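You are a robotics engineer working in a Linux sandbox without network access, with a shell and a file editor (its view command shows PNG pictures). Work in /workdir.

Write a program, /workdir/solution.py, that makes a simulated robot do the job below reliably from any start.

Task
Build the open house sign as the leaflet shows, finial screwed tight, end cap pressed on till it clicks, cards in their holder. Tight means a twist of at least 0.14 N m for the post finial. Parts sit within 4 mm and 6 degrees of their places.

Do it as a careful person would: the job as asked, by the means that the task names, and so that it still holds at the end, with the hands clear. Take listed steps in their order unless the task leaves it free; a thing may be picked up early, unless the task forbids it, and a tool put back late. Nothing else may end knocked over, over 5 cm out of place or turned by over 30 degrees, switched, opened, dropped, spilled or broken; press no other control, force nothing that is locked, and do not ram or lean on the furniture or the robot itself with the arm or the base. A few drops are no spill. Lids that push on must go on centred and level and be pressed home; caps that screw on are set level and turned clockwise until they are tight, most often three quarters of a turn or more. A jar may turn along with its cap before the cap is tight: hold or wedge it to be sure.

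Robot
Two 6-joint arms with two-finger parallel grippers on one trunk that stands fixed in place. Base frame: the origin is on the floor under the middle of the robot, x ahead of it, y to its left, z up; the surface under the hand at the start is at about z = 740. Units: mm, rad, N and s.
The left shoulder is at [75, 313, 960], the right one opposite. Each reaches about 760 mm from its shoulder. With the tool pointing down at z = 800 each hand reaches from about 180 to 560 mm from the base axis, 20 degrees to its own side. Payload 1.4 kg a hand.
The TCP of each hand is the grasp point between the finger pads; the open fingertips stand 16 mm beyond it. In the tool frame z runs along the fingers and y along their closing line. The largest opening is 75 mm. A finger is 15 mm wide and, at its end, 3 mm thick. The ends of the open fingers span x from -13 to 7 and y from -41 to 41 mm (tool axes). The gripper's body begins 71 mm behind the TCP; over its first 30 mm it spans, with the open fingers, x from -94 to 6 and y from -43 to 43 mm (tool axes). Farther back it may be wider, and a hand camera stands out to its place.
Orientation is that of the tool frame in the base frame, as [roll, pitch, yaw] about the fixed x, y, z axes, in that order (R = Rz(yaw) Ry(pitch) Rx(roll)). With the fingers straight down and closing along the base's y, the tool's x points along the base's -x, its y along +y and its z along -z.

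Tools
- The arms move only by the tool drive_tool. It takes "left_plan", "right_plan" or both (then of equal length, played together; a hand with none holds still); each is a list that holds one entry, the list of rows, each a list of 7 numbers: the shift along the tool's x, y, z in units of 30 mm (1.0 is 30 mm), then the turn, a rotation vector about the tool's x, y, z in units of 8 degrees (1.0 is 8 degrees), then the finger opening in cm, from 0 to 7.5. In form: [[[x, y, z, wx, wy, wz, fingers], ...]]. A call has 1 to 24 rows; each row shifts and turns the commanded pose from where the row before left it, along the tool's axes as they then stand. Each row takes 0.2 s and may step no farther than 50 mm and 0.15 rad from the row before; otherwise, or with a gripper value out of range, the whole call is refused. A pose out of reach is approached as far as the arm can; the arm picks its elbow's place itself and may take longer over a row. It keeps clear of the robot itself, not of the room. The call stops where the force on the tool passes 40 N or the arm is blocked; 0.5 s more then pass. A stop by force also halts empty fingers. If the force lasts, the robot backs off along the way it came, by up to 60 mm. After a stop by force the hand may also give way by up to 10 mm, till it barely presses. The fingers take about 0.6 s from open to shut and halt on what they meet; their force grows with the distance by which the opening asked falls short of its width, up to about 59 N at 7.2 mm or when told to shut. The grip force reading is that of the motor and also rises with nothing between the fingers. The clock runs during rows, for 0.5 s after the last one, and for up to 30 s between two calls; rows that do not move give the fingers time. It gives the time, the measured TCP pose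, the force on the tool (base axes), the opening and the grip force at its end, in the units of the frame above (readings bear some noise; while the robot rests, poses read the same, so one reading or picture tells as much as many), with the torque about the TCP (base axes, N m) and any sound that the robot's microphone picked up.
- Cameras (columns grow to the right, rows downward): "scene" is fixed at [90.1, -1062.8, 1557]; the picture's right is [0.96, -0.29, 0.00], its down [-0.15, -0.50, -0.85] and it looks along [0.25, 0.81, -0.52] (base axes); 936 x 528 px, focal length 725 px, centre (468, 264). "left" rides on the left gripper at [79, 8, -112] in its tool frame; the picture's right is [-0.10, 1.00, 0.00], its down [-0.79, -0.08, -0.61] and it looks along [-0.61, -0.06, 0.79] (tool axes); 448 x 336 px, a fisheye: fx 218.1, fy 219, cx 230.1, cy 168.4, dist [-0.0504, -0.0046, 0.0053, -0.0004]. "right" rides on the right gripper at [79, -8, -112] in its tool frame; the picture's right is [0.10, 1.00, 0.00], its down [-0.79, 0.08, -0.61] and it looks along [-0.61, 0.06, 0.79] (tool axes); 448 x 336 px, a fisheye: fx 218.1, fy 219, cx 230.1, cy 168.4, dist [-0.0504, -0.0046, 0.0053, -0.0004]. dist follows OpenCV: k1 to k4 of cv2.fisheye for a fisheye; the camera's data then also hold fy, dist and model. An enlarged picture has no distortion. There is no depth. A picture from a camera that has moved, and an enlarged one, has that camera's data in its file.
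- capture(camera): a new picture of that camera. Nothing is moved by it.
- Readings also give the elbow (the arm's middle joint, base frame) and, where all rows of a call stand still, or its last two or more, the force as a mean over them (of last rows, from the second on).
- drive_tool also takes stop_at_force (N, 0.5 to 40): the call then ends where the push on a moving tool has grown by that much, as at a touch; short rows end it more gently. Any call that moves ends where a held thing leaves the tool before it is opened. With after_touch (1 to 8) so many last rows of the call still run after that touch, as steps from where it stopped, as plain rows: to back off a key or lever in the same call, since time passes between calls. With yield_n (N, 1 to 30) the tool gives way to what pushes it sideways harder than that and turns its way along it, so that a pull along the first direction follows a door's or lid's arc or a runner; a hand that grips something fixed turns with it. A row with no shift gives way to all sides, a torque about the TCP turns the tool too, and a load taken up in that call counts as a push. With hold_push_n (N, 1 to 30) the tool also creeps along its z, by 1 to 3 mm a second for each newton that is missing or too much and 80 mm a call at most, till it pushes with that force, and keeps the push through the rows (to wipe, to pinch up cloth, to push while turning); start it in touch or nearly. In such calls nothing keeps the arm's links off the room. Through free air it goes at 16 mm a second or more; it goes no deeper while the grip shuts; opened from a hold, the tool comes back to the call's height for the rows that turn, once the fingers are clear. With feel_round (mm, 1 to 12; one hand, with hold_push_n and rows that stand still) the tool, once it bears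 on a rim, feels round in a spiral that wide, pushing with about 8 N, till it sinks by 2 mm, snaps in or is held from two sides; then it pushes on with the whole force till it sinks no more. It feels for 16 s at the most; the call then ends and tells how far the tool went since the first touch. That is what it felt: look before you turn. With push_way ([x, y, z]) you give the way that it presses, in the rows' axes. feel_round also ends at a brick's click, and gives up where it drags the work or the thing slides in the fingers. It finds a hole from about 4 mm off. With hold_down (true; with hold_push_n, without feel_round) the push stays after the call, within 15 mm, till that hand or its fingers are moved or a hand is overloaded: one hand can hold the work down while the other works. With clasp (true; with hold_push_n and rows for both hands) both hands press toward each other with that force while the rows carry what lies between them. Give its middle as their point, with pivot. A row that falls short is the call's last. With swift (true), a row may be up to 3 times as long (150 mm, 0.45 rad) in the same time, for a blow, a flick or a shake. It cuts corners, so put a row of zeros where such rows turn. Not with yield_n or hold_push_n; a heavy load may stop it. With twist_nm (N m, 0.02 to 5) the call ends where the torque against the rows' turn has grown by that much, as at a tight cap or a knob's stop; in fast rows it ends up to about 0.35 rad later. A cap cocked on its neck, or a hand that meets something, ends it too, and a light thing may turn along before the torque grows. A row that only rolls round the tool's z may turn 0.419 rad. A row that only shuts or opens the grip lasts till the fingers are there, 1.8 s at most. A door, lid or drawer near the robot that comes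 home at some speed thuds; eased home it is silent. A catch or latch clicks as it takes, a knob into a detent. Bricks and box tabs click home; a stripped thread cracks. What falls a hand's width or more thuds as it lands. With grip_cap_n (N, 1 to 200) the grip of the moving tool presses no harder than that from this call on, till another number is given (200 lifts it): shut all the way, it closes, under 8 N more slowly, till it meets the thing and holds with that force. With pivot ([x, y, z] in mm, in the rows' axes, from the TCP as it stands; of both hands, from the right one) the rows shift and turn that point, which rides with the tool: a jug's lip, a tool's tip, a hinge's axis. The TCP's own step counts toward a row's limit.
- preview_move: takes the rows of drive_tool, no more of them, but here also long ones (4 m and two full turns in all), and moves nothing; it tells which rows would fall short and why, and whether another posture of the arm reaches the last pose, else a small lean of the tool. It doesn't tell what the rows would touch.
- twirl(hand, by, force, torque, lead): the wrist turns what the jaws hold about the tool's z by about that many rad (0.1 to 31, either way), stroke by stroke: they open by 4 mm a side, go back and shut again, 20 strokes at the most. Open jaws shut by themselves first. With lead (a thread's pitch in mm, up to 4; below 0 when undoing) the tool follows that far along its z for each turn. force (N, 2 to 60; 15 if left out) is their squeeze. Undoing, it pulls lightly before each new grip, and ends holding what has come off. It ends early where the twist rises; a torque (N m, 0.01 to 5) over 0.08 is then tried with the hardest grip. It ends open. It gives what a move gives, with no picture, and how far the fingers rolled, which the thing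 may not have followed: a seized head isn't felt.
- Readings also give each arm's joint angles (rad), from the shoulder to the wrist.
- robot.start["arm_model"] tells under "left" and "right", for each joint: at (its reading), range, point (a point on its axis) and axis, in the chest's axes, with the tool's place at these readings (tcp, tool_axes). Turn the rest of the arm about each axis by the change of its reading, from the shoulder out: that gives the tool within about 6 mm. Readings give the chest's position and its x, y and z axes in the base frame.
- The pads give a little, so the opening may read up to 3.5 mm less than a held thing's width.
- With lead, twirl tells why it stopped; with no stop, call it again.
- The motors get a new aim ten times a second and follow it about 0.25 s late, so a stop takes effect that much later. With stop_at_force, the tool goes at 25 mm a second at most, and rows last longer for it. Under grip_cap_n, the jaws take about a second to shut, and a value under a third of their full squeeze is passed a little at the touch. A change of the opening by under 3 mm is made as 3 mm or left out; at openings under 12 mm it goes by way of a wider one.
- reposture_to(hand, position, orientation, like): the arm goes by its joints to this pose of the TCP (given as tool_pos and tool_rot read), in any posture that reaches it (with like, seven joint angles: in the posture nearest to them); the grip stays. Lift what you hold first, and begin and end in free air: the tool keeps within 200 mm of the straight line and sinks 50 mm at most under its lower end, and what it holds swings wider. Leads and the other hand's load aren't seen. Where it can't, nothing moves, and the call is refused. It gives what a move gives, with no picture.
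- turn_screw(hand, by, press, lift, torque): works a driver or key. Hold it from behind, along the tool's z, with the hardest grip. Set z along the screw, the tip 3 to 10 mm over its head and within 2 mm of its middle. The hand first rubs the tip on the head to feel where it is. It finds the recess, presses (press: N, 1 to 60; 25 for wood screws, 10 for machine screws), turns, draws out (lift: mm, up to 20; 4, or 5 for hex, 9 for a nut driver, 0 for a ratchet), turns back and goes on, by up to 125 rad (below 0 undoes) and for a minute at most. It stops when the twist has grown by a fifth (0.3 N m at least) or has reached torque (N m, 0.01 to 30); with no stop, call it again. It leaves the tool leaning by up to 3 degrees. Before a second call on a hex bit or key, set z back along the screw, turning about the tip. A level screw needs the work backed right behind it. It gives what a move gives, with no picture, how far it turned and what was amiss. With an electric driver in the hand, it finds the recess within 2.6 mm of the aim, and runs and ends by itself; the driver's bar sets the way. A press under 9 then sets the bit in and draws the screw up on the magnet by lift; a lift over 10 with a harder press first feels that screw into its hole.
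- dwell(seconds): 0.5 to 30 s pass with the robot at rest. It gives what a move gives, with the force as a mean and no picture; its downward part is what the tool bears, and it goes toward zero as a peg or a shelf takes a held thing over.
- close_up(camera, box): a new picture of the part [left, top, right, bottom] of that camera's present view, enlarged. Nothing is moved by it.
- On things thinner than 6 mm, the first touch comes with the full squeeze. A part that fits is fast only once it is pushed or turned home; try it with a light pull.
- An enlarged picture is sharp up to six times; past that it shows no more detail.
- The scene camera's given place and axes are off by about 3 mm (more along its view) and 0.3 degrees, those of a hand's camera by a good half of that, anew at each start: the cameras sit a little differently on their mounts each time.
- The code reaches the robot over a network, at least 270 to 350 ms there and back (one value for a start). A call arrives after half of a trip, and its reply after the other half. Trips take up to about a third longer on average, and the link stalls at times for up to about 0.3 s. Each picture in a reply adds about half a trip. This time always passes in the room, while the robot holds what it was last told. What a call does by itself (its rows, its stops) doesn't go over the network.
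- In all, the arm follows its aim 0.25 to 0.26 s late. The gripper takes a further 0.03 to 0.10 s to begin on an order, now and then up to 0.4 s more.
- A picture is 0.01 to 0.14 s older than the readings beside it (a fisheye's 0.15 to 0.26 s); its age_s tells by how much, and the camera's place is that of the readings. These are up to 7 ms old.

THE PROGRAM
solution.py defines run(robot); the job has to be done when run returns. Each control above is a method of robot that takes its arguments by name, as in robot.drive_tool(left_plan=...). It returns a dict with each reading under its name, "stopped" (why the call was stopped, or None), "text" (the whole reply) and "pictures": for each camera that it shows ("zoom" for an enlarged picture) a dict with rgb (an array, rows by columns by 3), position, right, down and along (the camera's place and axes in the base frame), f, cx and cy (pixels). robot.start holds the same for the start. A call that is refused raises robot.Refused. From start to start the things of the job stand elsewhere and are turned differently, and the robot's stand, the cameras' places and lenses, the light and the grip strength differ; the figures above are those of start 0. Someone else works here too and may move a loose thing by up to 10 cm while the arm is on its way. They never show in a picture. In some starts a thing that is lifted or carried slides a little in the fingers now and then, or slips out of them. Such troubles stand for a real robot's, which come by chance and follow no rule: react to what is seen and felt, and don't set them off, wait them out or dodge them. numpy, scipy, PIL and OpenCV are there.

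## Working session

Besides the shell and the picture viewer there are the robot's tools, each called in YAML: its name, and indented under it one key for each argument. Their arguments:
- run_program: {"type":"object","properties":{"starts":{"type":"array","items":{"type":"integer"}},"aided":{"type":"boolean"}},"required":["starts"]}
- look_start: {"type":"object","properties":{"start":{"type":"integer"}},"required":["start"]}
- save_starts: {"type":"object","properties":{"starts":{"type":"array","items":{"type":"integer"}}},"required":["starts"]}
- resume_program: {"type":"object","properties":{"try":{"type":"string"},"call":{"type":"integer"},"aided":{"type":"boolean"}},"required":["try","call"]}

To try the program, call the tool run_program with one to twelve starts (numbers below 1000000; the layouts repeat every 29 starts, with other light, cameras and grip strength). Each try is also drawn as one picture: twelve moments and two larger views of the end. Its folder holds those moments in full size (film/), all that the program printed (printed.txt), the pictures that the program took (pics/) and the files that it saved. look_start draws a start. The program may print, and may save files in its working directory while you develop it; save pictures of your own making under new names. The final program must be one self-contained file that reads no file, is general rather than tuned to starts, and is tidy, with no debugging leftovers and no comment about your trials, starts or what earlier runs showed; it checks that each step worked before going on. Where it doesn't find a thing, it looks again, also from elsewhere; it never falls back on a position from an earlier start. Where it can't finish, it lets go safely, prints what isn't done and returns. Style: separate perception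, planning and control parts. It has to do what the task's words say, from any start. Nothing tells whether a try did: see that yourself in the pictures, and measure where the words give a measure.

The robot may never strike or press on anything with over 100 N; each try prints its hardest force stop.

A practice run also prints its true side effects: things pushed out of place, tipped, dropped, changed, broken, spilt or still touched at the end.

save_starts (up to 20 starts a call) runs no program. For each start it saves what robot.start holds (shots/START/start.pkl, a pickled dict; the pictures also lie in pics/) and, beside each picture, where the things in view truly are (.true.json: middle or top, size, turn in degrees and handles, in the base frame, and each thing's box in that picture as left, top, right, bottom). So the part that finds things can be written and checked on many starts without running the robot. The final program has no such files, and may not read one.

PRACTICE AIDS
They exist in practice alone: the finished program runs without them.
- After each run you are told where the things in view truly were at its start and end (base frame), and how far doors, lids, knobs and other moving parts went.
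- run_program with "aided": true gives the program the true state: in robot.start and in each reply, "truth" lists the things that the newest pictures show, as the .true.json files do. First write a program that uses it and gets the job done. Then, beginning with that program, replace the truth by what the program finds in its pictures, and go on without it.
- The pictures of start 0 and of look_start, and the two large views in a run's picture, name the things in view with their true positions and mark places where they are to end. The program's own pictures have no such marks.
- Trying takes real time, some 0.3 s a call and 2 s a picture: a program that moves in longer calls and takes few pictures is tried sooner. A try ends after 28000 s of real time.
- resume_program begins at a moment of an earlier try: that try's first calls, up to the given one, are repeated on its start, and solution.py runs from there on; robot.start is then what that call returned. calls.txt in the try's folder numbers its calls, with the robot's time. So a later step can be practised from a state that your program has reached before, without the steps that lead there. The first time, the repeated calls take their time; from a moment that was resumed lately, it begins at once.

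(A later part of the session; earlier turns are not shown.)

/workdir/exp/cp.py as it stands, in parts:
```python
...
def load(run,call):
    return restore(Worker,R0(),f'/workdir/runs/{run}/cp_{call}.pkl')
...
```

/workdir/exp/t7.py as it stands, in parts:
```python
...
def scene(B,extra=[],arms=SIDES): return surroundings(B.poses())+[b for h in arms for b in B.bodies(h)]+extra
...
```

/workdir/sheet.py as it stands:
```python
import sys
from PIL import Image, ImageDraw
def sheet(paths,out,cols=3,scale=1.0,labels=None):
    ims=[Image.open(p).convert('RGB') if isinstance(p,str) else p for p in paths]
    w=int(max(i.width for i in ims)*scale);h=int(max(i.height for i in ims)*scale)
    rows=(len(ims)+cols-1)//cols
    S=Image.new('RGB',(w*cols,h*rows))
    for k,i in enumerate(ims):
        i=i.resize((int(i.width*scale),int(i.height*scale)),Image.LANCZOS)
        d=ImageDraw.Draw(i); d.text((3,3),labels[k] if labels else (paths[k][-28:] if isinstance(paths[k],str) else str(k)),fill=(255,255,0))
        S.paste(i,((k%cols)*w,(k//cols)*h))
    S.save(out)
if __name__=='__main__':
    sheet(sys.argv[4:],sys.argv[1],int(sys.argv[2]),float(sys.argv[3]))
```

```bash
cd /workdir && cat src/30_view.py src/37_find.py; cat tr.sh go.sh mk.sh mocks.sh
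```

```text
# ======================================================================================
# Perception: pictures and colours
# ======================================================================================

# For each paint: its log red/green and log blue/green beyond those of the table (mean and
# covariance), and the range of its brightness as a multiple of the table's.
PALETTE = np.array([np.concatenate(row) for _, row in sorted({
    GREEN: ((0.0, 0.0), (0.03, 0.035, 0.0), (0.25, 1.5)),
    WHITE: ((0.115, 0.10), (0.035, 0.045, 0.2), (0.48, 3.0)),
    BROWN: ((0.35, -0.07), (0.08, 0.08, -0.5), (0.15, 0.85)),
    TAN: ((0.30, -0.26), (0.06, 0.1, -0.6), (0.36, 1.6)),
    BRASS: ((0.3, -0.55), (0.1, 0.22, -0.3), (0.12, 2.4)),
    TEAL: ((-0.25, 0.15), (0.17, 0.08, -0.6), (0.25, 1.0)),
    RED: ((0.85, -0.12), (0.26, 0.16, -0.3), (0.3, 1.6)),
    BLACK: ((0.11, 0.1), (0.055, 0.075, 0.2), (0.1, 0.55)),
    LABEL: ((0.25, -0.31), (0.05, 0.09, -0.3), (0.55, 1.8)),
    ANY: ((0.0, 0.0), (99, 99, 0.0), (1e-3, 1e3)),
}.items())], np.float32)


def tone(rgb):
    """Log red/green, log blue/green and log brightness."""
    logs = np.log(rgb + np.float32(4))
    return np.stack([logs[..., 0] - logs[..., 1], logs[..., 2] - logs[..., 1], np.log(rgb.mean(-1) + 4)], -1)


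def camera_pose(data):
    axes = np.array([data["right"], data["down"], data["along"]]).T
    return pose(data["position"], Rotation.from_matrix(axes).as_matrix())


class Picture:
    """A picture with its lens; points are given in the camera's frame."""

    def __init__(self, data, table_tone=None):
        self.rgb = np.asarray(data["rgb"], np.float32)
        self.size = np.array(self.rgb.shape[1::-1])
        self.focal = np.array([data["f"], data.get("fy", data["f"])])
        self.centre = np.array([data["cx"], data["cy"]]) - 0.5
        self.bulge = np.r_[data["dist"][::-1], 1] if data.get("model") == "fisheye" else None
        self.table_tone = self.find_table_tone(table_tone)

    def find_table_tone(self, expected):
        """The tone of the green table top, against which the other colours are judged."""
        tones = tone(cv2.resize(self.rgb, None, fx=0.2, fy=0.2, interpolation=cv2.INTER_AREA)).reshape(-1, 3)
        tones = tones[tones[:, 2] > min(np.log(45), np.median(tones[:, 2]) - 0.01)]
        if expected is None:
            greenness = -1.5 * tones[:, 0] - 0.5 * tones[:, 1] - np.abs(tones[:, 0] - tones[:, 1]) / 4
            expected = np.median(tones[greenness >= np.percentile(greenness, 92)], 0)
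        green = norm(tones[:, :2] - expected[:2]) < 0.06
        if green.mean() < 0.04:
            return np.r_[expected[:2], np.log(105)]
        return np.r_[np.median(tones[green, :2], 0), np.percentile(tones[green, 2], 65)]

    def likeness(self, rgb, paints):
        """From 0 to 1: how well colours agree with paints."""
        mean_a, mean_b, wide_a, wide_b, tie, darkest, brightest = np.moveaxis(PALETTE[paints], -1, 0)
        tones = tone(rgb) - self.table_tone.astype(np.float32)
        grain = 1.2 / (rgb.mean(-1) + 4)
        a, b = (tones[..., 0] - mean_a) / np.hypot(wide_a, grain), (tones[..., 1] - mean_b) / np.hypot(wide_b, grain)
        shade = np.maximum(np.maximum(np.log(darkest) - tones[..., 2], tones[..., 2] - np.log(brightest)), 0)
        misfit = (a * a + b * b - 2 * tie * a * b) / (1 - tie * tie) + (shade / 0.12) ** 2
        return 1 / (1 + (misfit / 9) ** 2)

    def project(self, points):
        if self.bulge is None:
            flat = points[..., :2] / np.maximum(points[..., 2:], 1e-3)
        else:
            angle = np.arctan2(norm(points[..., :2]), points[..., 2])
            flat = unit(points[..., :2]) * (angle * np.polyval(self.bulge, np.minimum(angle, 1.6) ** 2))[..., None]
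        return flat * self.focal + self.centre

    def rays(self, pixels):
        flat = (pixels - self.centre) / self.focal
        if self.bulge is None:
            return unit(np.concatenate([flat, np.ones_like(flat[..., :1])], -1))
        angles = np.linspace(0, 1.6, 200)
        angle = np.interp(norm(flat), angles * np.polyval(self.bulge, angles ** 2), angles)[..., None]
        return np.concatenate([unit(flat) * np.sin(angle), np.cos(angle)], -1)

    def shows(self, pixels, margin=4):
        inside = ((pixels > margin) & (pixels < self.size - 1 - margin)).all(-1)
        return inside if self.bulge is None else inside & (norm((pixels - self.centre) / self.focal) < 0.98)

    def colours(self, pixels):
        """The colours at an array (rows by columns by 2) of pixels."""
        return cv2.remap(self.rgb, pixels.astype(np.float32), None, cv2.INTER_LINEAR, borderMode=cv2.BORDER_REPLICATE)


def cast(things, rays):
    """Distance and paint of the first hit along rays; things are (shape, pose in the camera's frame)."""
    far, paint = np.full(len(rays), np.inf), np.full(len(rays), ANY)
    for shape, frame in things:
        reach, colour = shape.cast(inv(frame)[:3, 3], rays @ frame[:3, :3])
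        paint, far = np.where(reach < far, colour, paint), np.minimum(far, reach)
    return far, paint


# ======================================================================================
# Perception: fitting a shape's edges to pictures
# ======================================================================================

class Probes:
    """The visible edge points of a shape, each with the picture's best edges across it.

    gain: how far each point moves across its edge (pixels) for a twist of the shape.
    offsets, merits: where the candidate edges lie and how well they suit (0 to 1).
    worth: how surely an edge is to be seen there.
    bearing: like gain, but for motions that take the shape's rim about equally far, and free of scale.
    """

    CANDIDATES = 4

    def __init__(self, picture, shape, frame, others, covariance, most):
        sharp, points, tangents, blur, numbers = shape.outline(inv(frame)[:3, 3])
        seen = apply(frame, points)
        pixels = picture.project(seen)
        along = picture.project(apply(frame, points + shape.STEP * tangents)) - pixels
        length = norm(along) * (picture.shows(pixels) & (seen[:, 2] > 20))
        spacing = max(3.0, length.sum() / most)
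        pick = np.flatnonzero(np.diff(np.floor(np.cumsum(length) / spacing), prepend=0) > 0)
        self.count = len(pick)
        if not self.count:
            return
        sharp = apply(frame, sharp[pick])
        across = unit(along[pick]) @ np.array([[0, 1], [-1, 0]])
        slopes = np.stack([dot(picture.project(seen[pick] + 0.1 * axis) - pixels[pick], across) / 0.1
                           for axis in np.eye(3)], -1)
        aside = unit(slopes) * np.maximum(0.9, 2 / np.maximum(norm(slopes), 0.1))[:, None]
        far, paint = cast([(shape, frame), *others], unit(np.vstack([sharp, sharp - aside, sharp + aside])))
        far, paint = far.reshape(3, -1), paint.reshape(3, -1)
        free = (far[0] > norm(sharp) - 0.6) & (far[1:].min(0) > norm(sharp) - 25)
        pick, slopes, paints, behind = pick[free], slopes[free], paint[1:, free], (far[1:] > norm(sharp) + 10)[:, free]
        self.count = len(pick)
        if not self.count:
            return
        self.pixels, own, plain = pixels[pick], slopes @ frame[:3, :3], paints[0] != paints[1]
        self.gain = np.hstack([own, np.cross(points[pick], own)])
        self.bearing = np.hstack([unit(own), np.cross(points[pick] - shape.middle, unit(own)) / shape.radius])
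        self.worth = np.where(plain, 1.0, 0.45)
        self.noise = np.hypot(np.where(plain, 0.4, 0.55), norm(slopes) * np.hypot(blur[pick], 0.08))
        _, edge, counts = np.unique(numbers[pick], return_inverse=True, return_counts=True)
        self.weights = 1 / (self.noise ** 2 * (1 + counts[edge] / 4))  # one edge's points share much of their error
        doubt = np.sqrt(np.maximum(dot(self.gain @ covariance, self.gain), 0))
        self.search(picture, across[free], paints, behind & plain, int(np.clip(3 * np.percentile(doubt, 90) + 4, 6, 90)))

    def search(self, picture, across, paints, behind, reach):
        steps = np.arange(-reach - 4, reach + 5)
        line = self.pixels[:, None] + steps[:, None] * across[:, None]
        along = across[:, None] @ np.array([[0, -1.3], [1.3, 0]])
        before, middle, after = (picture.colours(line + k * along) for k in (-1, 0, 1))
        profile = (before + middle + after) / 3
        slope = norm(ndimage.gaussian_filter1d(profile, 0.9, axis=1, order=1))
        sideways = norm(ndimage.uniform_filter1d(after - before, 3, axis=1)) / 2.6
        contrast = slope / (profile.mean(-1) + 40)
        merit = contrast ** 2 / (contrast ** 2 + 0.02 ** 2) / (1 + (sideways / (0.45 * slope + 0.3)) ** 4)
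        smooth = ndimage.uniform_filter1d(profile, 2, axis=1)
        left, top, right = slope[:, 3:-5], slope[:, 4:-4], slope[:, 5:-3]
        merit = merit[:, 4:-4] * ((top > left) & (top >= right)) * picture.shows(line[:, 4:-4], 2)
        merit *= top / (ndimage.maximum_filter1d(top, 7, axis=1) + 1e-6)
        for side, colours in enumerate((smooth[:, 2:-6], smooth[:, 7:-1])):
            right_paint, wrong_paint = (picture.likeness(colours, paints[k][:, None]) for k in (side, 1 - side))
            merit *= 0.15 + 0.85 * np.maximum(right_paint, 0.8 * behind[side][:, None] * (1 - wrong_paint))
        peaks = steps[4:-4] + np.clip(0.5 * (right - left) / np.maximum(2 * top - left - right, 1e-6), -0.5, 0.5)
        best = np.argsort(-merit * (1 - 0.3 * np.abs(steps[4:-4]) / reach), axis=1)[:, :self.CANDIDATES]
        self.offsets, self.merits = np.take_along_axis(peaks, best, 1), np.take_along_axis(merit, best, 1)


class Match:
    """The probes of several shapes and pictures, all moved by one vector of errors."""

    def __init__(self, probes, twists):
        """twists: for each set of probes, the matrix that turns the errors into its shape's twist."""
        self.gain = np.vstack([each.gain @ twist for each, twist in zip(probes, twists)])
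        self.offsets, self.merits, self.noise, self.weights, self.worth = (
            np.concatenate([getattr(each, field) for each in probes]).astype(np.float32)
            for field in ("offsets", "merits", "noise", "weights", "worth"))

    def pull(self, moves, slack=0.0):
        """For moves of the points (pixels): the support that each finds, and the way to that edge."""
        moves, sharpness = moves.astype(np.float32), -0.5 / (np.float32(slack) ** 2 + (2 * self.noise) ** 2)
        support, gaps = np.zeros_like(moves), np.zeros_like(moves)
        for offsets, merits in zip(self.offsets.T, self.merits.T):
            here = merits * np.exp(np.maximum(sharpness * (offsets - moves) ** 2, -30))
            support, gaps = np.maximum(here, support), np.where(here > support, offsets - moves, gaps)
        return support, gaps

    def best_errors(self, covariance, present, searching):
        """The best supported errors under a Gaussian belief; the probes were laid at the present ones.

        A search climbs from many drawn guesses, else it climbs from the present errors alone.
        """
        values, vectors = np.linalg.eigh(covariance)
        root = vectors * np.sqrt(np.maximum(values, 0))
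        values, vectors = np.linalg.eigh(root.T @ (self.gain.T @ self.gain) @ root / len(self.gain))
        root = root @ vectors[:, values >= min(0.02 ** 2, values[-1])]
        gain, start, size = self.gain @ root, -self.gain @ present, root.shape[1]
        worth = self.worth * min(1.0, 120 / self.worth.sum())

        def fittest(guesses, slack, count):
            scores = self.pull(start + guesses @ gain.T, slack)[0] @ worth - 0.5 * dot(guesses, guesses)
            return guesses[np.argsort(-scores)[:count]]

        guesses, slack, doubt = np.linalg.lstsq(gain, -start, rcond=None)[0][None], 1.0, np.sqrt(abs(values.sum()))
        if searching and doubt > 1:
            drawn = np.random.default_rng(0).normal(size=(int(min(60 * doubt, 1200)), size))
            drawn *= np.linspace(0.5, 1.5, len(drawn))[:, None] * (values[-size:] > 0.3)
            slack = min(doubt / 4, 10.0) + 0.5
            guesses = np.vstack([guesses, fittest(drawn, slack, 20)])
        for slack in [*np.geomspace(slack, 0.5, 9 if searching else 3), 0, 0]:
            support, gaps = self.pull(start + guesses @ gain.T, slack)
            weighted = gain.T * (support * self.weights / (1 + (slack / 4 / self.noise) ** 2))[:, None]
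            guesses = guesses + np.linalg.solve(weighted @ gain + np.eye(size),
                                                weighted @ gaps[..., None] - guesses[..., None])[..., 0]
        return root @ fittest(guesses, 0, 1)[0]


# ======================================================================================
# Perception: guessing where a part is from its colour and bulk
# ======================================================================================

CELL = 3.0
CELLS = np.stack(np.meshgrid(np.arange(120, 960, CELL), np.arange(-750, 620, CELL), [0], indexing="ij"), -1)


def pattern(name, lying):
    """Heights, and weights for the cells there: above 0 within a part's paint, below 0 round it."""
    part, painted = PARTS[name], Shape()
    for hull in itertools.compress(part.shape.hulls, np.equal(part.shape.paints, part.paint)):
        painted.solid(apply(lying, hull), part.paint)
    half = int(norm(painted.vertices[:, :2]).max() / CELL) + 10
    steps = CELL * np.arange(-half, half + 1)
    if name == "leaflet":  # it hides what lies behind it, so only its foot tells
        along, behind = np.meshgrid(np.abs(steps) - painted.high[0], steps - painted.low[1], indexing="ij")
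        strip = np.abs(behind - 20) < 20
        heights, zones = [TABLE_TOP], [(1, strip & (along < 0)), (-0.4, strip & (np.abs(along - 16) < 12)),
                                       (-0.6, (along < 25) & (np.abs(behind + 14) < 12))]
    else:
        heights = painted.low[2] + np.ptp(painted.vertices[:, 2]) * np.array([0.2, 0.55, 0.9, 1]) + (0, 0, 0, 9)
        around = np.stack(np.meshgrid(steps, steps, heights, indexing="ij"), -1)
        distance = painted.distance(around.reshape(-1, 3)).reshape(around.shape[:-1])
        zones = [(1, distance < 0.6), (-0.8, (distance > 4) & (distance < 17))]
    return heights, sum(weight * zone / zone.sum() for weight, zone in zones).astype(np.float32)


class Scan:
    """What whole pictures show over the table, beyond the things at known poses."""

    def __init__(self, belief, views, poses):
        self.layers = []
        for view in views:
            coarse = np.stack(np.meshgrid(*(np.arange(1, size, 3) for size in view.picture.size)), -1)
            far, known = cast(view.things(belief, poses), view.picture.rays(coarse).reshape(-1, 3))
            far = np.where(known == GREEN, 1e4, np.minimum(far, 1e4)).reshape(coarse.shape[:2]) * view.picture.shows(coarse)
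            self.layers.append((view.picture, inv(belief[view.camera]), far, known.reshape(far.shape)))
        green = self.presence(GREEN, [TABLE_TOP])[..., 0] > 0.5
        patches = ndimage.label(ndimage.binary_opening(green, iterations=3))[0]
        large = np.isin(patches, np.flatnonzero(np.bincount(patches.ravel()) > 1500)[1:])
        beyond = np.ones(green.shape, np.uint8)
        if large.any():
            cv2.fillConvexPoly(beyond, cv2.convexHull(np.argwhere(large)[:, ::-1]), 0)
        self.off_table = CELL * ndimage.distance_transform_edt(beyond)

    def presence(self, paint, heights):
        """From 0 to 1, for each cell at given heights: how well all pictures that see it show a paint there."""
        points = (CELLS + np.outer(heights, Z)).astype(np.float32)
        total, weight = 0.3 * np.log(0.15), 0.3
        for picture, back, far, known in self.layers:
            seen = apply(back.astype(np.float32), points.reshape(len(points), -1, 3))
            pixels = picture.project(seen).astype(np.float32)
            likeness = picture.likeness(picture.rgb, GREEN)
            if paint != GREEN:
                likeness, far = picture.likeness(picture.rgb, paint) * (1 - likeness), far * (known != paint)
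            visible = cv2.remap(far, pixels / 3, None, cv2.INTER_NEAREST) > norm(seen)
            total += visible * np.log(0.03 + cv2.remap(likeness, pixels, None, cv2.INTER_LINEAR))
            weight += visible
        return np.exp(total / weight).reshape(points.shape[:-1]).astype(np.float32)

    def guesses(self, name, rest, count):
        """The likeliest poses of a part that rests in a given way, best first, as (merit, pose)."""
        part, lying = PARTS[name], resting(name, rest)
        heights, weights = pattern(name, lying)
        half, extent = len(weights) // 2, np.abs(apply(lying, part.shape.vertices)).max(0) + 10
        found = np.pad(self.presence(part.paint, heights), ((half, half), (half, half), (0, 0)))
        step = 360 if part.round and abs(rest[2, 2]) > 0.99 else int(np.clip(700 / part.shape.radius, 3, 20))
        yaws = range(*(part.yaws if rest is part.rests[0] else (0, 360)), step)
        turns = (cv2.warpAffine(weights, cv2.getRotationMatrix2D((half, half), yaw, 1), weights.shape[:2]) for yaw in yaws)
        merits = np.array([cv2.matchTemplate(found, turn, cv2.TM_CCORR) for turn in turns])
        best, out = merits.max(0) * (self.off_table < part.shape.radius / 4), []
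        for _ in range(count):
            i, j = np.unravel_index(best.argmax(), best.shape)
            out.append((best[i, j], pose(CELLS[i, j, 0], rot(yaws[merits[:, i, j].argmax()] * DEG * Z)) @ lying))
            best[(np.abs(apply(lying @ inv(out[-1][1]), CELLS[:, :, 0])) < extent).all(-1)] = -1
        return out


#!/bin/bash
# tr.sh run [pattern]   (exact run name, else prefix; env F first field, W width, T tail, A/B = awk from/to patterns)
p=/workdir/runs/${1%/}; if [ -d $p ]; then ds=$p; else ds=$(ls -dv $p*); fi
for d in $ds; do [ "$ds" != $p ] && echo "== ${d##*_}"
awk -v a="${A:-.}" -v b="${B:-^$}" '$0~a{f=1} f{print} f&&$0~b{exit}' $d/trace.txt | grep -E "${2:-.}" | cut -d' ' -f${F:-3}- | sed -E 's/([0-9]\.[0-9])[0-9]/\1/g; s/ +/ /g; s/\[ /[/g; s/ \]/]/g; s/-?\b0\.0?([] ])/0\1/g' | cut -c1-${W:-150} | tail -${T:-1000}; done 2>&1 | head -${H:-120}
#!/bin/bash
# go.sh [checkpoint] [todo...]
cd /workdir; cp=${1:-}; shift
{ [ -n "$cp" ] && [ "$cp" != - ] && echo "CP='/workdir/runs/$cp.pkl'" || echo "CP=None"; [ -n "$1" ] && echo "TODO='$*'.split()" || echo "TODO=STEPS"; } > exp/cfg.py
./mk.sh exp/cfg.py exp/r1.py
#!/bin/bash
cat /workdir/src/*.py /workdir/dev.py "$@" > /workdir/solution.py && python3 -m py_compile /workdir/solution.py
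#!/bin/bash
# mocks.sh layouts...   (uses a private copy of the build)
cd /workdir; mkdir -p /tmp/mk; { cat src/*.py dev.py; echo "CP=None;TODO=STEPS;ATTEMPTS=${AT:-2}"; cat exp/r1.py; } > /tmp/mk/solution.py
printf '%s\n' "$@" | OMP_NUM_THREADS=1 OPENBLAS_NUM_THREADS=1 SOL=/tmp/mk xargs -P2 -I{} sh -c "python3 exp/mock.py {} $PARTS > /tmp/mk/{}.log 2>&1"
```

```bash
cd /workdir && cat exp/t13.py exp/cp.py; ls runs | tail -30; ls runs/039_*1 | head -0; python3 - <<'E'
import json,glob
d=json.load(open(glob.glob('/workdir/shots/0/pics/*scene.true.json')[0])); d=d if isinstance(d,list) else d['things']
for t in d[:4]: print(t)
E
```

```text
from cp import *
import time
w=load('039_start9',424); B=w.belief; V=views_at(w,'039_start9',425,['right','right','left','left','scene'])
def rep(t,s): print(t,'n%d f%.2f w%.2f'%(s.expected,s.found,s.weakest), unscrew(inv(s.belief['base']@PARTS['post'].seat)@s.belief['post'])/(1,1,1,DEG,DEG,DEG))
for names in (['base'],['post'],['base'],['base','post']):
  T=B.corrected()
  if names==['post']: T.loosen('post',spread(1,1))
  s=fit(T,V,names); rep(names,s)
  for h in SIDES:
    T=s.belief.corrected(); T.loosen(h+' arm',np.diag((.6*T.FLAW_DOUBTS)**2)); t0=time.time()
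    t=fit(T,V,names); rep(h+' %.1fs'%(time.time()-t0),t)
    if t.found>s.found+.04: s=t
  B=s.belief
show(s.belief,V,['base','post'])
import sys,pickle,glob,re,os; sys.path.insert(0,'/workdir')
import solution as S
from solution import *
class R0:
    class Refused(Exception): pass
def load(run,call):
    return restore(Worker,R0(),f'/workdir/runs/{run}/cp_{call}.pkl')
import json
from PIL import Image
def pic(run,call):
    calls=[int(l.split()[0]) for l in open(f'/workdir/runs/{run}/calls.txt') if 'capture' in l or 'close_up' in l]
    fs=sorted(glob.glob(f'/workdir/runs/{run}/pics/*.png'),key=lambda f:int(os.path.basename(f).split('_')[0]))
    f=fs[len(fs)-len(calls)+calls.index(call)]
    return {**json.load(open(f[:-3]+'json')),'rgb':np.array(Image.open(f).convert('RGB'))}
def show(B,views,names,out='/workdir/v/a.png',sc=.6):
    cv2.imwrite(out,cv2.resize(np.hstack([overlay(B,v,names) for v in views])[...,::-1],None,fx=sc,fy=sc,interpolation=cv2.INTER_AREA))
def views_at(w,run,call,cams):
    return [w.eyes.view_of(c,Picture(pic(run,call+k),np.median(w.eyes.tones[c],0))) for k,c in enumerate(cams)]
037_start10
037_start11
037_start8
038_start0
038_start1
038_start4
038_start8
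039_start0
039_start1
039_start13
039_start2
039_start3
039_start5
039_start7
039_start9
mock0
mock1
mock10
mock11
mock12
mock13
mock14
mock2
mock3
mock4
mock5
mock6
mock7
mock8
mock9
{'name': 'sign post', 'centre': [294.0, 145.0, 754.0], 'size': [28.0, 28.0, 211.0], 'yaw': -76.0, 'tilt': 90, 'foot_top_z': [740.0, 768.0], 'box': [359, 260, 416, 322]}
{'name': 'sign arm', 'centre': [341.0, -114.0, 754.0], 'size': [28.0, 16.0, 252.0], 'yaw': -79.0, 'tilt': 90, 'foot_top_z': [740.0, 768.0], 'box': [408, 318, 480, 412]}
{'name': 'brass locking peg', 'centre': [603.0, -143.0, 760.0], 'size': [16.0, 16.0, 40.0], 'yaw': 43.0, 'tilt': 0, 'foot_top_z': [740.0, 780.0], 'box': [585, 333, 594, 353]}
{'name': 'hanging sign panel', 'centre': [500.0, 253.0, 806.0], 'size': [130.0, 25.0, 123.0], 'yaw': -104.0, 'tilt': 0, 'foot_top_z': [744.0, 867.0], 'box': [461, 189, 476, 262]}
```

```bash
cd /workdir && for s in 2 13; do echo == $s; A="PLACED post" B="PLACED arm" F=1 H=95 W=140 ./tr.sh 039_start$s 'MOVE|TROUBLE|LAG|held|ENTERED|press|edge|PLACED|TEXT|seen'; done
```

```text
== 2
121 392s PLACED post 0 0.1 0.1
121 393s MOVE arm take right 2.0 
140 416s held [1.1 -0.1 -0.7 -0.5 0 -0.5]
140 416s MOVE arm place right 0.2 
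147 432s seen -14.4 [0.5 0 1.8] [0.2 -0.8 0]
154 443s seen -10.4 [2.3 0 0.7] [-0.6 -0.9 0]
158 457s edge [0 8. -11.] -> 8.2 [0.6 0 0.7]
162 463s seen 3.4 [0.3 0 0.5] [1.1 -0.5 -0.1]
171 478s seen -7.9 [-0.1 0 -4.3] [-0.8 0.3 0.1]
176 490s edge [0 8. -11.] -> 6.2 [0.1 0 0.8]
177 497s press 10.2 2.5 1.5 -> 5.2 [1.1 0 -2.6] [-1.4 0.1 -0.2] [-5.8, -4.3, -2.5]
182 502s seen 3.8 [0.4 0 0.3] [1.2 -0.6 -0.7]
191 518s seen -8.5 [0.5 0 -1.0] [-1.0 0.5 0]
194 528s edge [0 -8. -11.] -> 5.6 [-0.1 0 0]
195 534s press 9.6 2.5 1.5 -> 5.4 [1.5 0 -1.2] [-0.9 0 -0.3] [-4.2, -6.5, -1.0]
200 540s seen 3.8 [0.4 0 0.4] [1.0 0.3 -0.4]
209 555s seen -7.3 [0.2 0 0.1] [-1.2 1.0 -0.3]
215 569s edge [0 -8. -11.] -> 5.7 [-0.3 0 0.6]
216 575s press 9.7 2.5 1.5 -> 6.3 [0.6 0 -1.2] [-1.0 -0.1 -0.1] [-1.8, -7.2, -1.6]
221 580s seen 2.2 [0.4 0 0.3] [0.9 -0.2 -0.4]
231 596s seen -5.3 [0.6 0 2.4] [-0.7 0.2 0]
237 605s press 3.0 1 0 -> 2.6 [1.8 0 1.0] [-0.2 -0.3 0.2] [-4.4, -1.2, -3.5]
238 611s press 6.6 2.5 1.5 -> 4.6 [1.5 0 0.7] [-0.9 -0.2 -0.1] [-6.9, -3.7, -3.0]
243 616s seen 3.8 [0.3 0 0.1] [-0.3 -0.4 -0.2]
249 629s TROUBLE something holds the right hand off its way
292 731s MOVE arm place right 1.0 
295 742s LAG [0.9 -4.0 6.6 -1.5 -0.7 -0.1] [-0.6 0.2 0.5 0 0.1 -1.7] [2.0, -1.7, -1.9]
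295 742s LAG [0.9 -4.0 6.6 -1.5 -0.7 -0.1] [-0.6 0.2 0.5 0 0.1 -1.7] [2.0, -1.7, -1.9]
300 749s seen -18.9 [1.2 0 1.4] [-0.6 0.1 -0.2]
307 762s seen -9.7 [0 0 -1.7] [-0.6 -0.2 -0.1]
310 774s edge [0 8. -11.] -> 5.0 [0.9 0 0.3]
311 782s press 9.0 2.5 1.5 -> 5.0 [1.9 0 -2.4] [-1.4 -0.2 -0.2] [-6.1, -4.2, -2.6]
316 789s seen 3.8 [0.4 0 0.3] [1.0 -0.8 -0.6]
325 807s seen -8.9 [1.2 0 -0.2] [-1.6 0.4 0.3]
328 820s edge [0 8. -11.] -> 5.4 [0.9 0 0.3]
329 827s press 9.4 2.5 1.5 -> 5.7 [1.4 0 -2.4] [-1.2 0 0] [-4.9, -5.2, -2.9]
334 834s seen 4.0 [0.4 0 0.3] [1.4 -0.5 -0.4]
334 834s ENTERED arm 1
335 838s press 17.8 1.5 0 -> 7.5 [0.1 0 -1.1] [-1.8 -0.5 0.4] [-5.9, -12.3, 3.9]
338 843s seen 3.8 [0.6 0 -0.5] [-1.6 -0.8 0]
339 852s press 18.7 3 1 -> 6.9 [-0.9 -0.1 -8.7] [-3.1 0 0] [-7.5, -10.0, -1.8]
342 857s seen 3.5 [0.7 0 0] [1.4 -0.3 -1.1]
343 867s press 18.2 4 2 -> 7.6 [0.2 -0.1 -9.] [-3.3 0 -0.5] [-7.6, -8.9, -5.5]
346 871s seen 3.2 [1.2 0 0] [1.7 0.2 -2.4]
347 880s press 17.7 6 1.5 -> 7.3 [-0.2 -0.1 -7.1] [-3.0 0.2 -0.4] [-2.6, -10.2, -1.5]
350 885s seen 3.1 [0.6 0 0] [1.3 0.7 -2.2]
351 894s press 19.2 6 2.5 -> 9.8 [0.8 0 -5.0] [-2.6 0 -0.8] [-7.8, -9.1, -4.9]
354 899s seen 2.9 [0.9 0 -0.4] [0.6 0.7 -3.3]
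355 908s press 18.7 9 2 -> 15.9 [3.0 0.1 -0.5] [-1.0 -1.4 0.8] [-9.4, -11.4, -4.3]
356 917s press 27.9 9 2 -> 37.7 [5.4 0.4 4.8] [1.8 -1.7 1.2] [5.7, -1.9, 0.3]
356 917s TROUBLE the right hand can't reach that far
399 1039s MOVE arm set down right 10.5 
407 1060s press 1 1.5 0 -> -0.2 [1.2 0.8 0] [0.1 0 -0.1] [2.2, -1.6, 7.1]
412 1067s MOVE arm take right 3.4 
427 1086s held [-0.9 0.2 0.6 -1.2 0.7 -0.5]
427 1086s MOVE arm place right 3.0 
434 1111s seen -14.8 [0.7 0 1.9] [-1.3 0.5 1.1]
441 1124s seen -8.7 [-0.7 0 -1.2] [0 -0.1 0.2]
446 1141s edge [0 -8. -11.] -> 11.8 [0.4 0 0]
450 1146s seen 9.8 [0.1 0 0.8] [0.4 -0.6 0]
450 1146s ENTERED arm 0
451 1151s press 22.6 1.5 0 -> 20.8 [0.8 0 1.0] [0 -0.5 0.1] [5.7, -3.0, 1.1]
452 1154s press 32.8 1.5 0 -> 29.1 [1.0 0.1 0.9] [-0.2 -0.4 0.1] [2.0, -6.0, 0.4]
453 1158s press 41.1 1.5 0 -> 41.2 [1.5 0.1 0] [0 -0.1 0] [3.0, -0.2, 0.4]
454 1162s press 53.2 1.5 0 -> 51.9 [1.6 0.1 0.5] [0 -0.1 -0.2] [-3.1, -5.0, -1.9]
455 1165s press 57.0 1.5 0 -> 55.7 [1.8 0.1 0] [-0.2 -0.4 0] [-3.4, -4.8, -1.2]
459 1170s seen 54.0 [0.3 0 0.3] [0 -1.1 -0.1]
460 1177s press 57.0 3 1 -> 56.9 [0 0 -0.6] [0 0.1 0.2] [-4.2, -3.6, -1.2]
464 1183s seen 56.3 [0.2 0 0.4] [0.4 -0.5 0.1]
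471 1194s PLACED arm 0 1.9 1.2
== 13
124 405s PLACED post -0.1 0.2 0.2
124 407s MOVE arm take right 14.2 
141 428s held [1.2 -0.3 2.4 0.1 -0.2 -0.1]
141 429s MOVE arm hand over right 11.9 
162 471s MOVE arm place left 2.4 
164 480s LAG [-1.5 -2.6 7.2 -2.2 -0.6 -0.6] [-0.9 1.4 -0.8 -0.5 0.4 1.6] [-5.3, 7.3, 2.3]
164 480s LAG [-1.5 -2.6 7.2 -2.2 -0.6 -0.6] [-0.9 1.4 -0.8 -0.5 0.4 1.6] [-5.3, 7.3, 2.3]
170 488s seen -14.5 [0.2 0 -7.1] [1.3 0.4 1.3]
171 491s LAG [-0.8 -1.4 9.6 -1.5 -0.6 -0.5] [-0.9 1.3 -0.5 -0.7 0.2 1.5] [4.6, -6.8, -4.4]
171 491s LAG [-0.8 -1.4 9.6 -1.5 -0.6 -0.5] [-0.9 1.3 -0.5 -0.7 0.2 1.5] [4.6, -6.8, -4.4]
172 492s LAG [-0.5 -0.4 11.1 -1.2 -0.9 -0.5] [-0.9 1.3 -0.5 -0.7 0.2 1.5] [4.5, -6.4, -3.9]
173 493s TROUBLE the left hand met something
213 559s MOVE arm place left 3.8 
214 560s LAG [-0.4 -3.6 10.4 -1.0 -1.0 -0.7] [-0.9 1.4 -0.7 -0.5 0.4 1.5] [5.2, -7.6, -2.4]
221 569s seen -14.7 [-0.5 0 -4.3] [0.4 0.1 0.2]
223 572s LAG [0.8 1.8 8.5 -1.1 -0.6 -0.5] [-0.9 1.3 -0.5 -0.7 0.2 1.5] [4.4, -7.1, -4.2]
224 573s LAG [0.5 0.2 7.7 -1.4 -0.8 -0.7] [-0.9 1.2 -0.5 -0.7 0.2 1.5] [4.3, -6.2, -3.6]
228 576s seen -8.5 [-1.3 0 -3.1] [0.8 0.3 0]
229 577s LAG [1.6 0.4 6.9 -1.5 -0.7 -0.3] [-0.9 1.2 -0.4 -0.8 0.2 1.5] [3.9, -6.9, -4.6]
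230 578s LAG [0.7 0.1 7.5 -1.6 -0.7 -0.3] [-0.9 1.2 -0.4 -0.8 0.2 1.5] [4.0, -5.9, -3.9]
231 584s edge [0 -8. 11.] -> 11.8 [1.2 0 2.3]
235 588s seen 11.4 [0.1 0 0.3] [-0.3 -0.4 0]
235 588s ENTERED arm 0
236 591s press 23.9 1.5 0 -> 25.0 [0.1 0 2.0] [-0.3 -0.7 0.4] [4.2, -6.8, -3.8]
237 594s press 37.0 1.5 0 -> 29.6 [0.2 0 2.5] [-0.2 -0.6 -2.2] [6.3, -10.7, -4.1]
241 598s seen 25.5 [0.1 0 1.3] [0.9 -0.2 -2.3]
242 604s press 39.1 3 1 -> 30.6 [0.5 0 1.9] [0 -0.4 -2.6] [4.6, -8.1, -1.7]
246 609s seen 27.8 [-0.1 0 0.9] [0.1 -0.2 -2.1]
247 615s press 41.8 4 2 -> 35.0 [1.1 0 2.2] [-0.1 -0.2 -2.] [3.1, -7.2, -3.2]
248 620s press 47.0 4 2 -> 48.1 [0.9 0 1.6] [0 -0.2 0.2] [-4.6, 2.0, -0.8]
249 625s press 57.0 4 2 -> 59.4 [1.2 0 1.5] [-0.1 -0.1 0.4] [-2.8, -0.7, -0.9]
253 629s seen 53.6 [-0.5 0 0.4] [-1.1 -0.3 -0.4]
254 634s press 57.0 4 2 -> 55.2 [1.0 0 1.3] [-0.3 0.3 -0.5] [-2.4, -2.1, -1.2]
258 640s seen 53.7 [-0.6 0 0.2] [-1.0 -0.2 0]
259 645s press 57.0 6 1.5 -> 57.0 [1.2 0 1.5] [-0.5 0 -0.2] [-2.6, -2.3, -1.6]
263 651s seen 53.9 [-0.6 0 0.2] [-0.8 -0.2 0.1]
264 657s press 57.0 6 2.5 -> 56.9 [1.2 0 1.1] [-0.8 -0.1 0] [-3.4, -2.1, -1.6]
268 663s seen 54.1 [-0.5 0 0] [-0.7 -0.5 0.2]
269 669s press 57.0 9 2 -> 58.6 [1.4 0 1.4] [-0.4 -0.1 0.4] [-6.5, -0.7, 0.2]
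273 674s seen 54.3 [-0.3 0 0.1] [-0.4 -0.2 0.1]
273 674s TROUBLE the arm doesn't go home
316 760s MOVE arm hand over left 8.7 
336 795s MOVE arm place right 0.5 
339 813s LAG [2.2 1.0 7.0 -0.9 -0.8 1.0] [-0.7 0.6 -0.2 0.3 0.1 -1.9] [-5.2, 3.0, 0.4]
339 813s LAG [2.2 1.0 7.0 -0.9 -0.8 1.0] [-0.7 0.6 -0.2 0.3 0.1 -1.9] [-5.2, 3.0, 0.4]
343 819s seen -16.0 [0.6 0 -2.0] [-0.2 -0.2 0]
350 831s seen -8.0 [0.2 0 -1.2] [-0.2 -0.8 -0.3]
353 845s edge [0 8. 11.] -> 4.9 [3.8 -0.1 1.0]
354 852s press 8.9 2.5 1.5 -> 4.3 [6.4 -0.2 3.2] [0.2 0 -1.0] [-0.3, -6.2, -0.2]
358 858s seen -0.5 [3.4 0 1.4] [0.6 -0.2 -0.4]
367 875s seen -6.4 [0.7 0 -0.1] [-0.7 0 0]
370 887s edge [0 8. 11.] -> 10.0 [0.3 0 1.0]
374 894s seen 7.3 [0 0 0.1] [0.1 0.4 0.5]
374 894s ENTERED arm 1
375 898s press 20.3 1.5 0 -> 19.9 [-0.6 0 0.7] [0.2 0.3 0.2] [4.6, -1.9, 0.6]
376 902s press 31.9 1.5 0 -> 31.4 [-0.5 0 0.8] [0.1 0.4 0.1] [3.4, -3.3, -0.6]
377 906s press 43.4 1.5 0 -> 44.6 [-0.6 0 0.2] [0.1 0.2 0] [3.3, -2.6, 0.5]
378 910s press 56.6 1.5 0 -> 57.0 [-0.5 0 0.5] [0 0.3 0] [-1.0, -0.3, -0.4]
381 914s seen 56.3 [1.1 0 -0.5] [-0.4 0.1 -0.7]
389 927s MOVE reseat arm 3.3 2.8 0.0
407 948s press 57.0 1.5 0 -> 57.7 [-0.8 0 0.1] [-0.2 -0.4 0] [2.8, -1.1, -3.6]
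410 953s seen 55.2 [2.8 0 -1.8] [-0.3 0 -1.1]
418 964s PLACED arm 1.0 1.5 0.9
```

```bash
cd /workdir && A="^158 " B="^243 " F=1 H=40 W=140 ./tr.sh 039_start2 'fit#'; cat fs.sh; grep -E "^(159|160|161|162|163) " runs/039_start2/calls.txt | cut -c1-150; ls runs/039_start2/cp_1*.pkl
```

```text
162 462s fit#78 base+ n561 f73 w65 moved 2.4mm 0.5deg
162 462s fit#79 arm n308 f68 w38 moved 0.1mm 0.4deg
171 478s fit#80 base+ n581 f74 w70 moved 2.9mm 0.2deg
171 478s fit#81 arm n330 f63 w49 moved 0.1mm 0.2deg
182 502s fit#82 base+ n635 f74 w68 moved 2.3mm 0.3deg
182 502s fit#83 arm n352 f71 w48 moved 2.4mm 2.3deg
191 517s fit#84 base+ n558 f75 w57 moved 0.5mm 0.2deg
191 517s fit#85 arm n352 f67 w41 moved 2.1mm 0.6deg
200 540s fit#86 base+ n630 f73 w66 moved 2.6mm 0.4deg
200 540s fit#87 arm n345 f70 w45 moved 2.4mm 1.6deg
209 555s fit#88 base+ n553 f75 w58 moved 0.2mm 0.2deg
209 555s fit#89 arm n350 f62 w38 moved 2.3mm 0.5deg
221 580s fit#90 base+ n628 f73 w66 moved 2.9mm 0.3deg
221 580s fit#91 arm n341 f66 w31 moved 0.7mm 1.4deg
231 595s fit#92 base+ n645 f74 w61 moved 0.5mm 0.2deg
231 596s fit#93 arm n380 f62 w33 moved 0.4mm 0.1deg
243 616s fit#94 base+ n627 f74 w67 moved 1.9mm 0.3deg
#!/bin/bash
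# fs.sh run cols scale n...
r=$(ls -dv /workdir/runs/$1*|head -1); c=$2; s=$3; shift 3
python3 /workdir/sheet.py /workdir/v/a.png $c $s $(for n in "$@"; do printf "$r/f%03d.jpg " $n; done)
159 268.9 s capture
160 269.4 s close_up
161 269.9 s capture
162 270.4 s close_up
163 272.2 s drive_tool
runs/039_start2/cp_1163.pkl
runs/039_start2/cp_1178.pkl
runs/039_start2/cp_1193.pkl
runs/039_start2/cp_1195.pkl
runs/039_start2/cp_121.pkl
runs/039_start2/cp_1232.pkl
runs/039_start2/cp_1249.pkl
runs/039_start2/cp_1251.pkl
runs/039_start2/cp_1281.pkl
runs/039_start2/cp_140.pkl
runs/039_start2/cp_142.pkl
```

```bash
cd /workdir && ./fs.sh 039_start2 1 0.85 79 83
```

```text
(no output)
```

View /workdir/v/a.png

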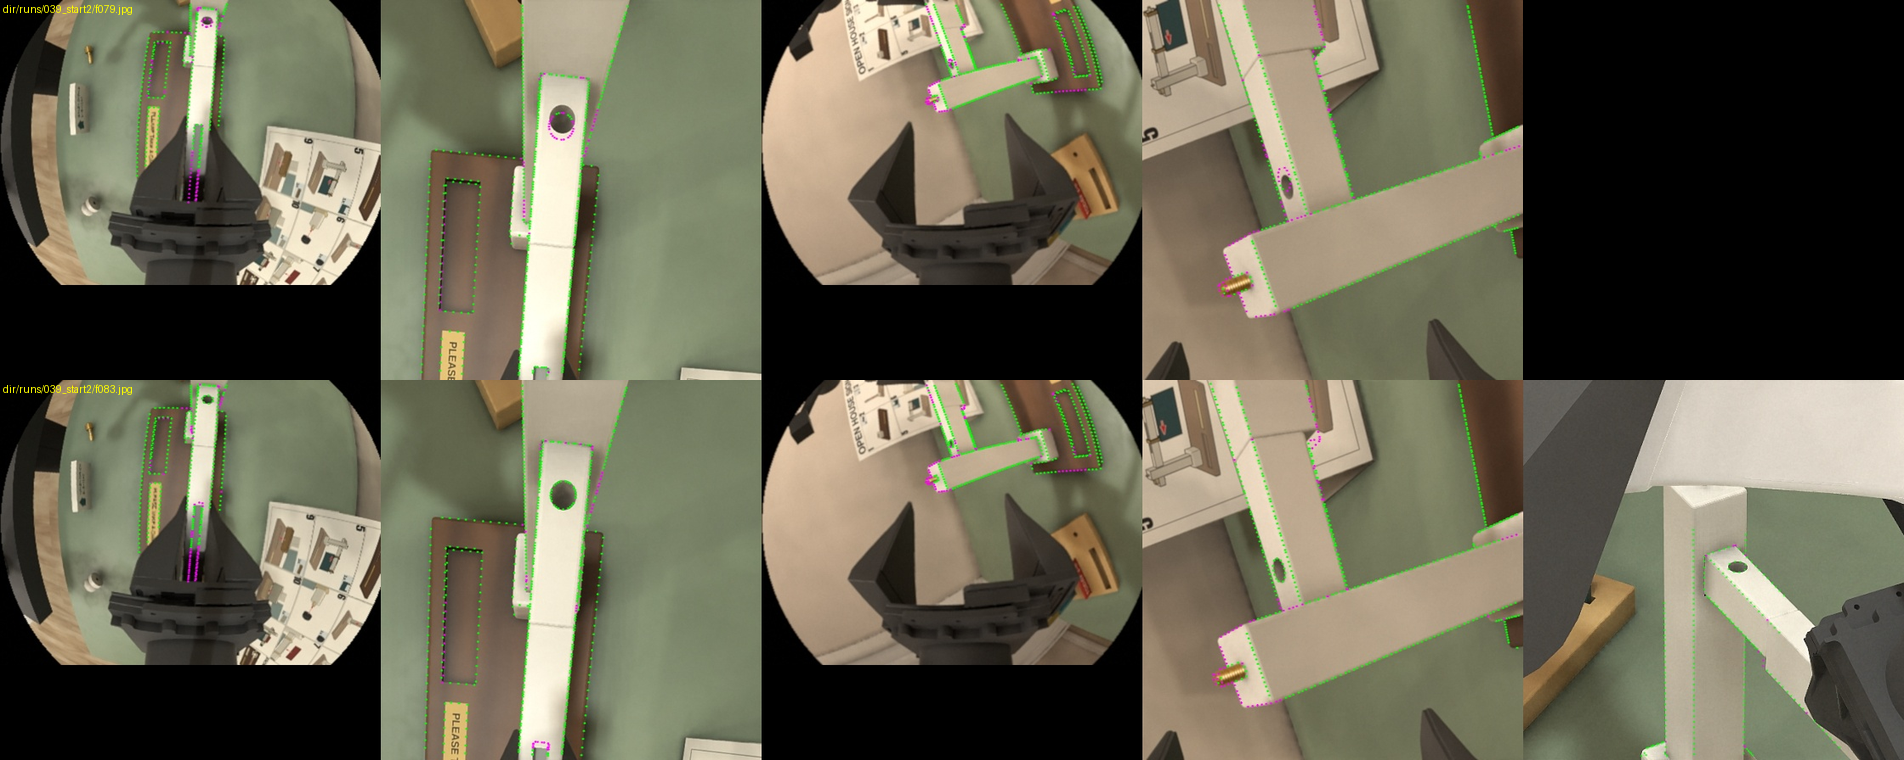

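```bash
cd /workdir && A="PLACED peg" B="PLACED panel" F=1 H=60 W=140 ./tr.sh 039_start1 'MOVE|TROUBLE|held|ENTERED|PLACED|TEXT'; for m in mock9 mock13; do echo == $m; A="PLACED peg" B="PLACED panel" H=30 ./tr.sh $m 'MOVE|TROUBLE|PLACED'; done; A="^243 " B="^249 " F=1 ./tr.sh 039_start2 'steer|LAG'; cat src/20_kin.py | sed -n 1,75p
```

```text
299 661s PLACED peg 0 2.3 0.4
299 663s MOVE panel take left 13.3 
314 686s held [-1.0 0.3 -0.1 -0.4 0 0.4]
314 686s MOVE panel hand over left 13.1 
333 724s MOVE panel place right 6.1 
353 766s ENTERED panel 0
390 832s ENTERED panel 0
405 857s MOVE reseat panel -3.8 0.3 0.0
434 891s MOVE reseat panel -3.7 0.9 0.0
463 926s MOVE reseat panel -3.9 0.9 0.0
493 964s MOVE reseat panel -4.7 0.7 0.0
522 1002s MOVE reseat panel -3.9 0.7 0.0
551 1037s TROUBLE the panel doesn't get to its place
573 1067s MOVE reseat panel -4.1 0.6 0.0
599 1103s MOVE reseat panel -4.8 1.4 0.0
624 1133s MOVE reseat panel -5.6 0.6 0.0
649 1161s MOVE reseat panel -3.3 0.1 0.0
674 1190s PLACED panel -3.1 0.7 0.6
== mock9
PLACED peg 0 0 0.0
MOVE panel take left 23.6 
MOVE panel hand over left 29.9 
MOVE panel hand over right 30.3 
MOVE panel hand over left 29.9 
MOVE panel hand over right 30.3 
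MOVE panel hand over left 29.9 
MOVE panel hand over right 30.3 
MOVE panel hand over left 29.9 
TROUBLE the panel doesn't get to its place
MOVE panel hand over right 30.3 
MOVE panel hand over left 29.9 
MOVE panel hand over right 30.3 
MOVE panel hand over left 29.9 
MOVE panel hand over right 30.3 
MOVE panel hand over left 29.9 
MOVE panel hand over right 30.3 
MOVE panel hand over left 29.9 
TROUBLE the panel doesn't get to its place
MOVE panel hand over right 30.3 
MOVE panel hand over left 29.9 
MOVE panel hand over right 30.3 
MOVE panel hand over left 29.9 
MOVE panel hand over right 30.3 
MOVE panel hand over left 29.9 
MOVE panel hand over right 30.3 
MOVE panel hand over left 29.9 
TROUBLE the panel doesn't get to its place
MOVE panel hand over right 30.3 
MOVE panel hand over left 29.9 
== mock13
PLACED peg 0 0 0.0
MOVE panel take left 25.7 
MOVE panel set down left 6.0 2.0 
MOVE panel take left 25.7 
MOVE panel set down left 6.0 2.0 
MOVE panel take left 25.7 
MOVE panel set down left 6.0 2.0 
MOVE panel take left 25.7 
MOVE panel set down left 6.0 2.0 
TROUBLE the panel doesn't get to its place
MOVE panel take left 25.7 
MOVE panel set down left 6.0 2.0 
MOVE panel take left 25.7 
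MOVE panel set down left 6.0 2.0 
MOVE panel take left 25.7 
MOVE panel set down left 6.0 2.0 
MOVE panel take left 25.7 
MOVE panel set down left 6.0 2.0 
TROUBLE the panel doesn't get to its place
MOVE panel take left 25.7 
MOVE panel set down left 6.0 2.0 
MOVE panel take left 25.7 
MOVE panel set down left 6.0 2.0 
MOVE panel take left 25.7 
MOVE panel set down left 6.0 2.0 
MOVE panel take left 25.7 
MOVE panel set down left 6.0 2.0 
TROUBLE the panel doesn't get to its place
MOVE panel take left 25.7 
MOVE panel set down left 6.0 2.0 
247 626s steer -11.0 [13.5 0.5 2.] [0.7 -3.4 0.1]
248 627s steer -8.0 [13.3 1.4 1.5] [0.6 -2.9 0]
# ======================================================================================
# Models: the robot
# ======================================================================================

SIDES = ("left", "right")
OTHER = dict(zip(SIDES, SIDES[::-1]))
WIDEST = 75.0
FINGERTIP = 16.0


def boxes(*ends):
    shape = Shape()
    for low, high in ends:
        shape.solid(corners(low, high), ANY)
    return shape


def make_finger(side):
    """A finger of the shut gripper, in the tool's frame."""
    def cut(z, x_low, x_high, y_low, y_high):
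        return [(x, side * y, z) for x in (x_low, x_high) for y in (y_low, y_high)]

    cuts = [cut(FINGERTIP, -5, 6, 0, 3), cut(-8, -28, 6.5, 0, 6.5), cut(-44, -70, 7, 0, 20), cut(-55, -96, 7, 0, 25),
            cut(-74, -96, 8, 0, 26)]
    finger = Shape()
    for near, far in zip(cuts, cuts[1:]):
        finger.solid(np.array(near + far, float), BLACK)
    return finger


FINGERS = {side: make_finger(side) for side in (-1, 1)}
PALM = boxes(((-94, -48, -92), (11, 48, -68)), ((-74, -30, -200), (-14, 30, -90)))
CAMERA_BOOM = boxes(((-14, -12, -135), (80, 12, -118)), ((76, -21, -138), (104, 21, -106)))
LIMBS = {
    1: boxes(((-42, -45, -60), (42, 45, 305))),
    2: boxes(((-40, -45, -40), (60, 45, 90)), ((40, -35, 28), (278, 35, 92))),
    3: boxes(((-32, -42, -32), (45, 42, 70)), ((36, -42, -25), (112, 42, 100))),
}
STAND = (boxes(((-140, -490, 835), (130, 490, 900)), ((-110, -55, 0), (60, 55, 1500)), ((-110, -90, 1500), (220, 90, 1900))),
         pose())


def axis_turns(axis, angles):
    i, j = (axis + 1) % 3, (axis + 2) % 3
    out = np.zeros(np.shape(angles) + (3, 3))
    out[..., axis, axis] = 1
    out[..., i, i] = out[..., j, j] = np.cos(angles)
    out[..., j, i] = np.sin(angles)
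    out[..., i, j] = -out[..., j, i]
    return out


def hand_bodies(tool, gap, boom=True):
    fingers = [(finger, tool @ pose(side * gap / 2 * Y)) for side, finger in FINGERS.items()]
    return fingers + [(PALM, tool)] + [(CAMERA_BOOM, tool)] * boom


class Kinematics:
    """One arm. Its six angles are zero with the upper arm upright and the tool pointing ahead.

    flaws says how the arm differs from its drawing: the offsets of the six joints, the twist of
    its foot, and how far joints 2 to 5 sag for each N m. With no flaws it is the arm as read.
    """

    AXES = (2, 1, 1, 1, 2, 0)
    LINKS = np.array([[0, 0, 0], [20, 0, 0], [0, 0, 264], [245, 0, 60], [74, 0, 0], [0, 0, 0]], float)
    TOOL = pose((166.3, 0, -44), rot(Y * np.pi / 2))
    WEIGHTS = ((1, 14.4, (0, 0, 132)), (2, 9.6, (122, 0, 54)), (3, 4.6, (58, 0, 54)), (4, 3.9, (0, 0, 0)),
               (5, 5.4, (75, 0, 0)))
    STIFFNESS = np.array([400, 400, 400, 17, 17, 17]) * 1000  # N mm for each rad
    READ_ZERO = np.array([0, 0, np.pi / 2, 0, np.pi / 2, 0])
    READ_INDEX = [0, 1, 3, 4, 5, 6]
    LEAST_FOLD = 0.2

    def __init__(self, side, start):
```

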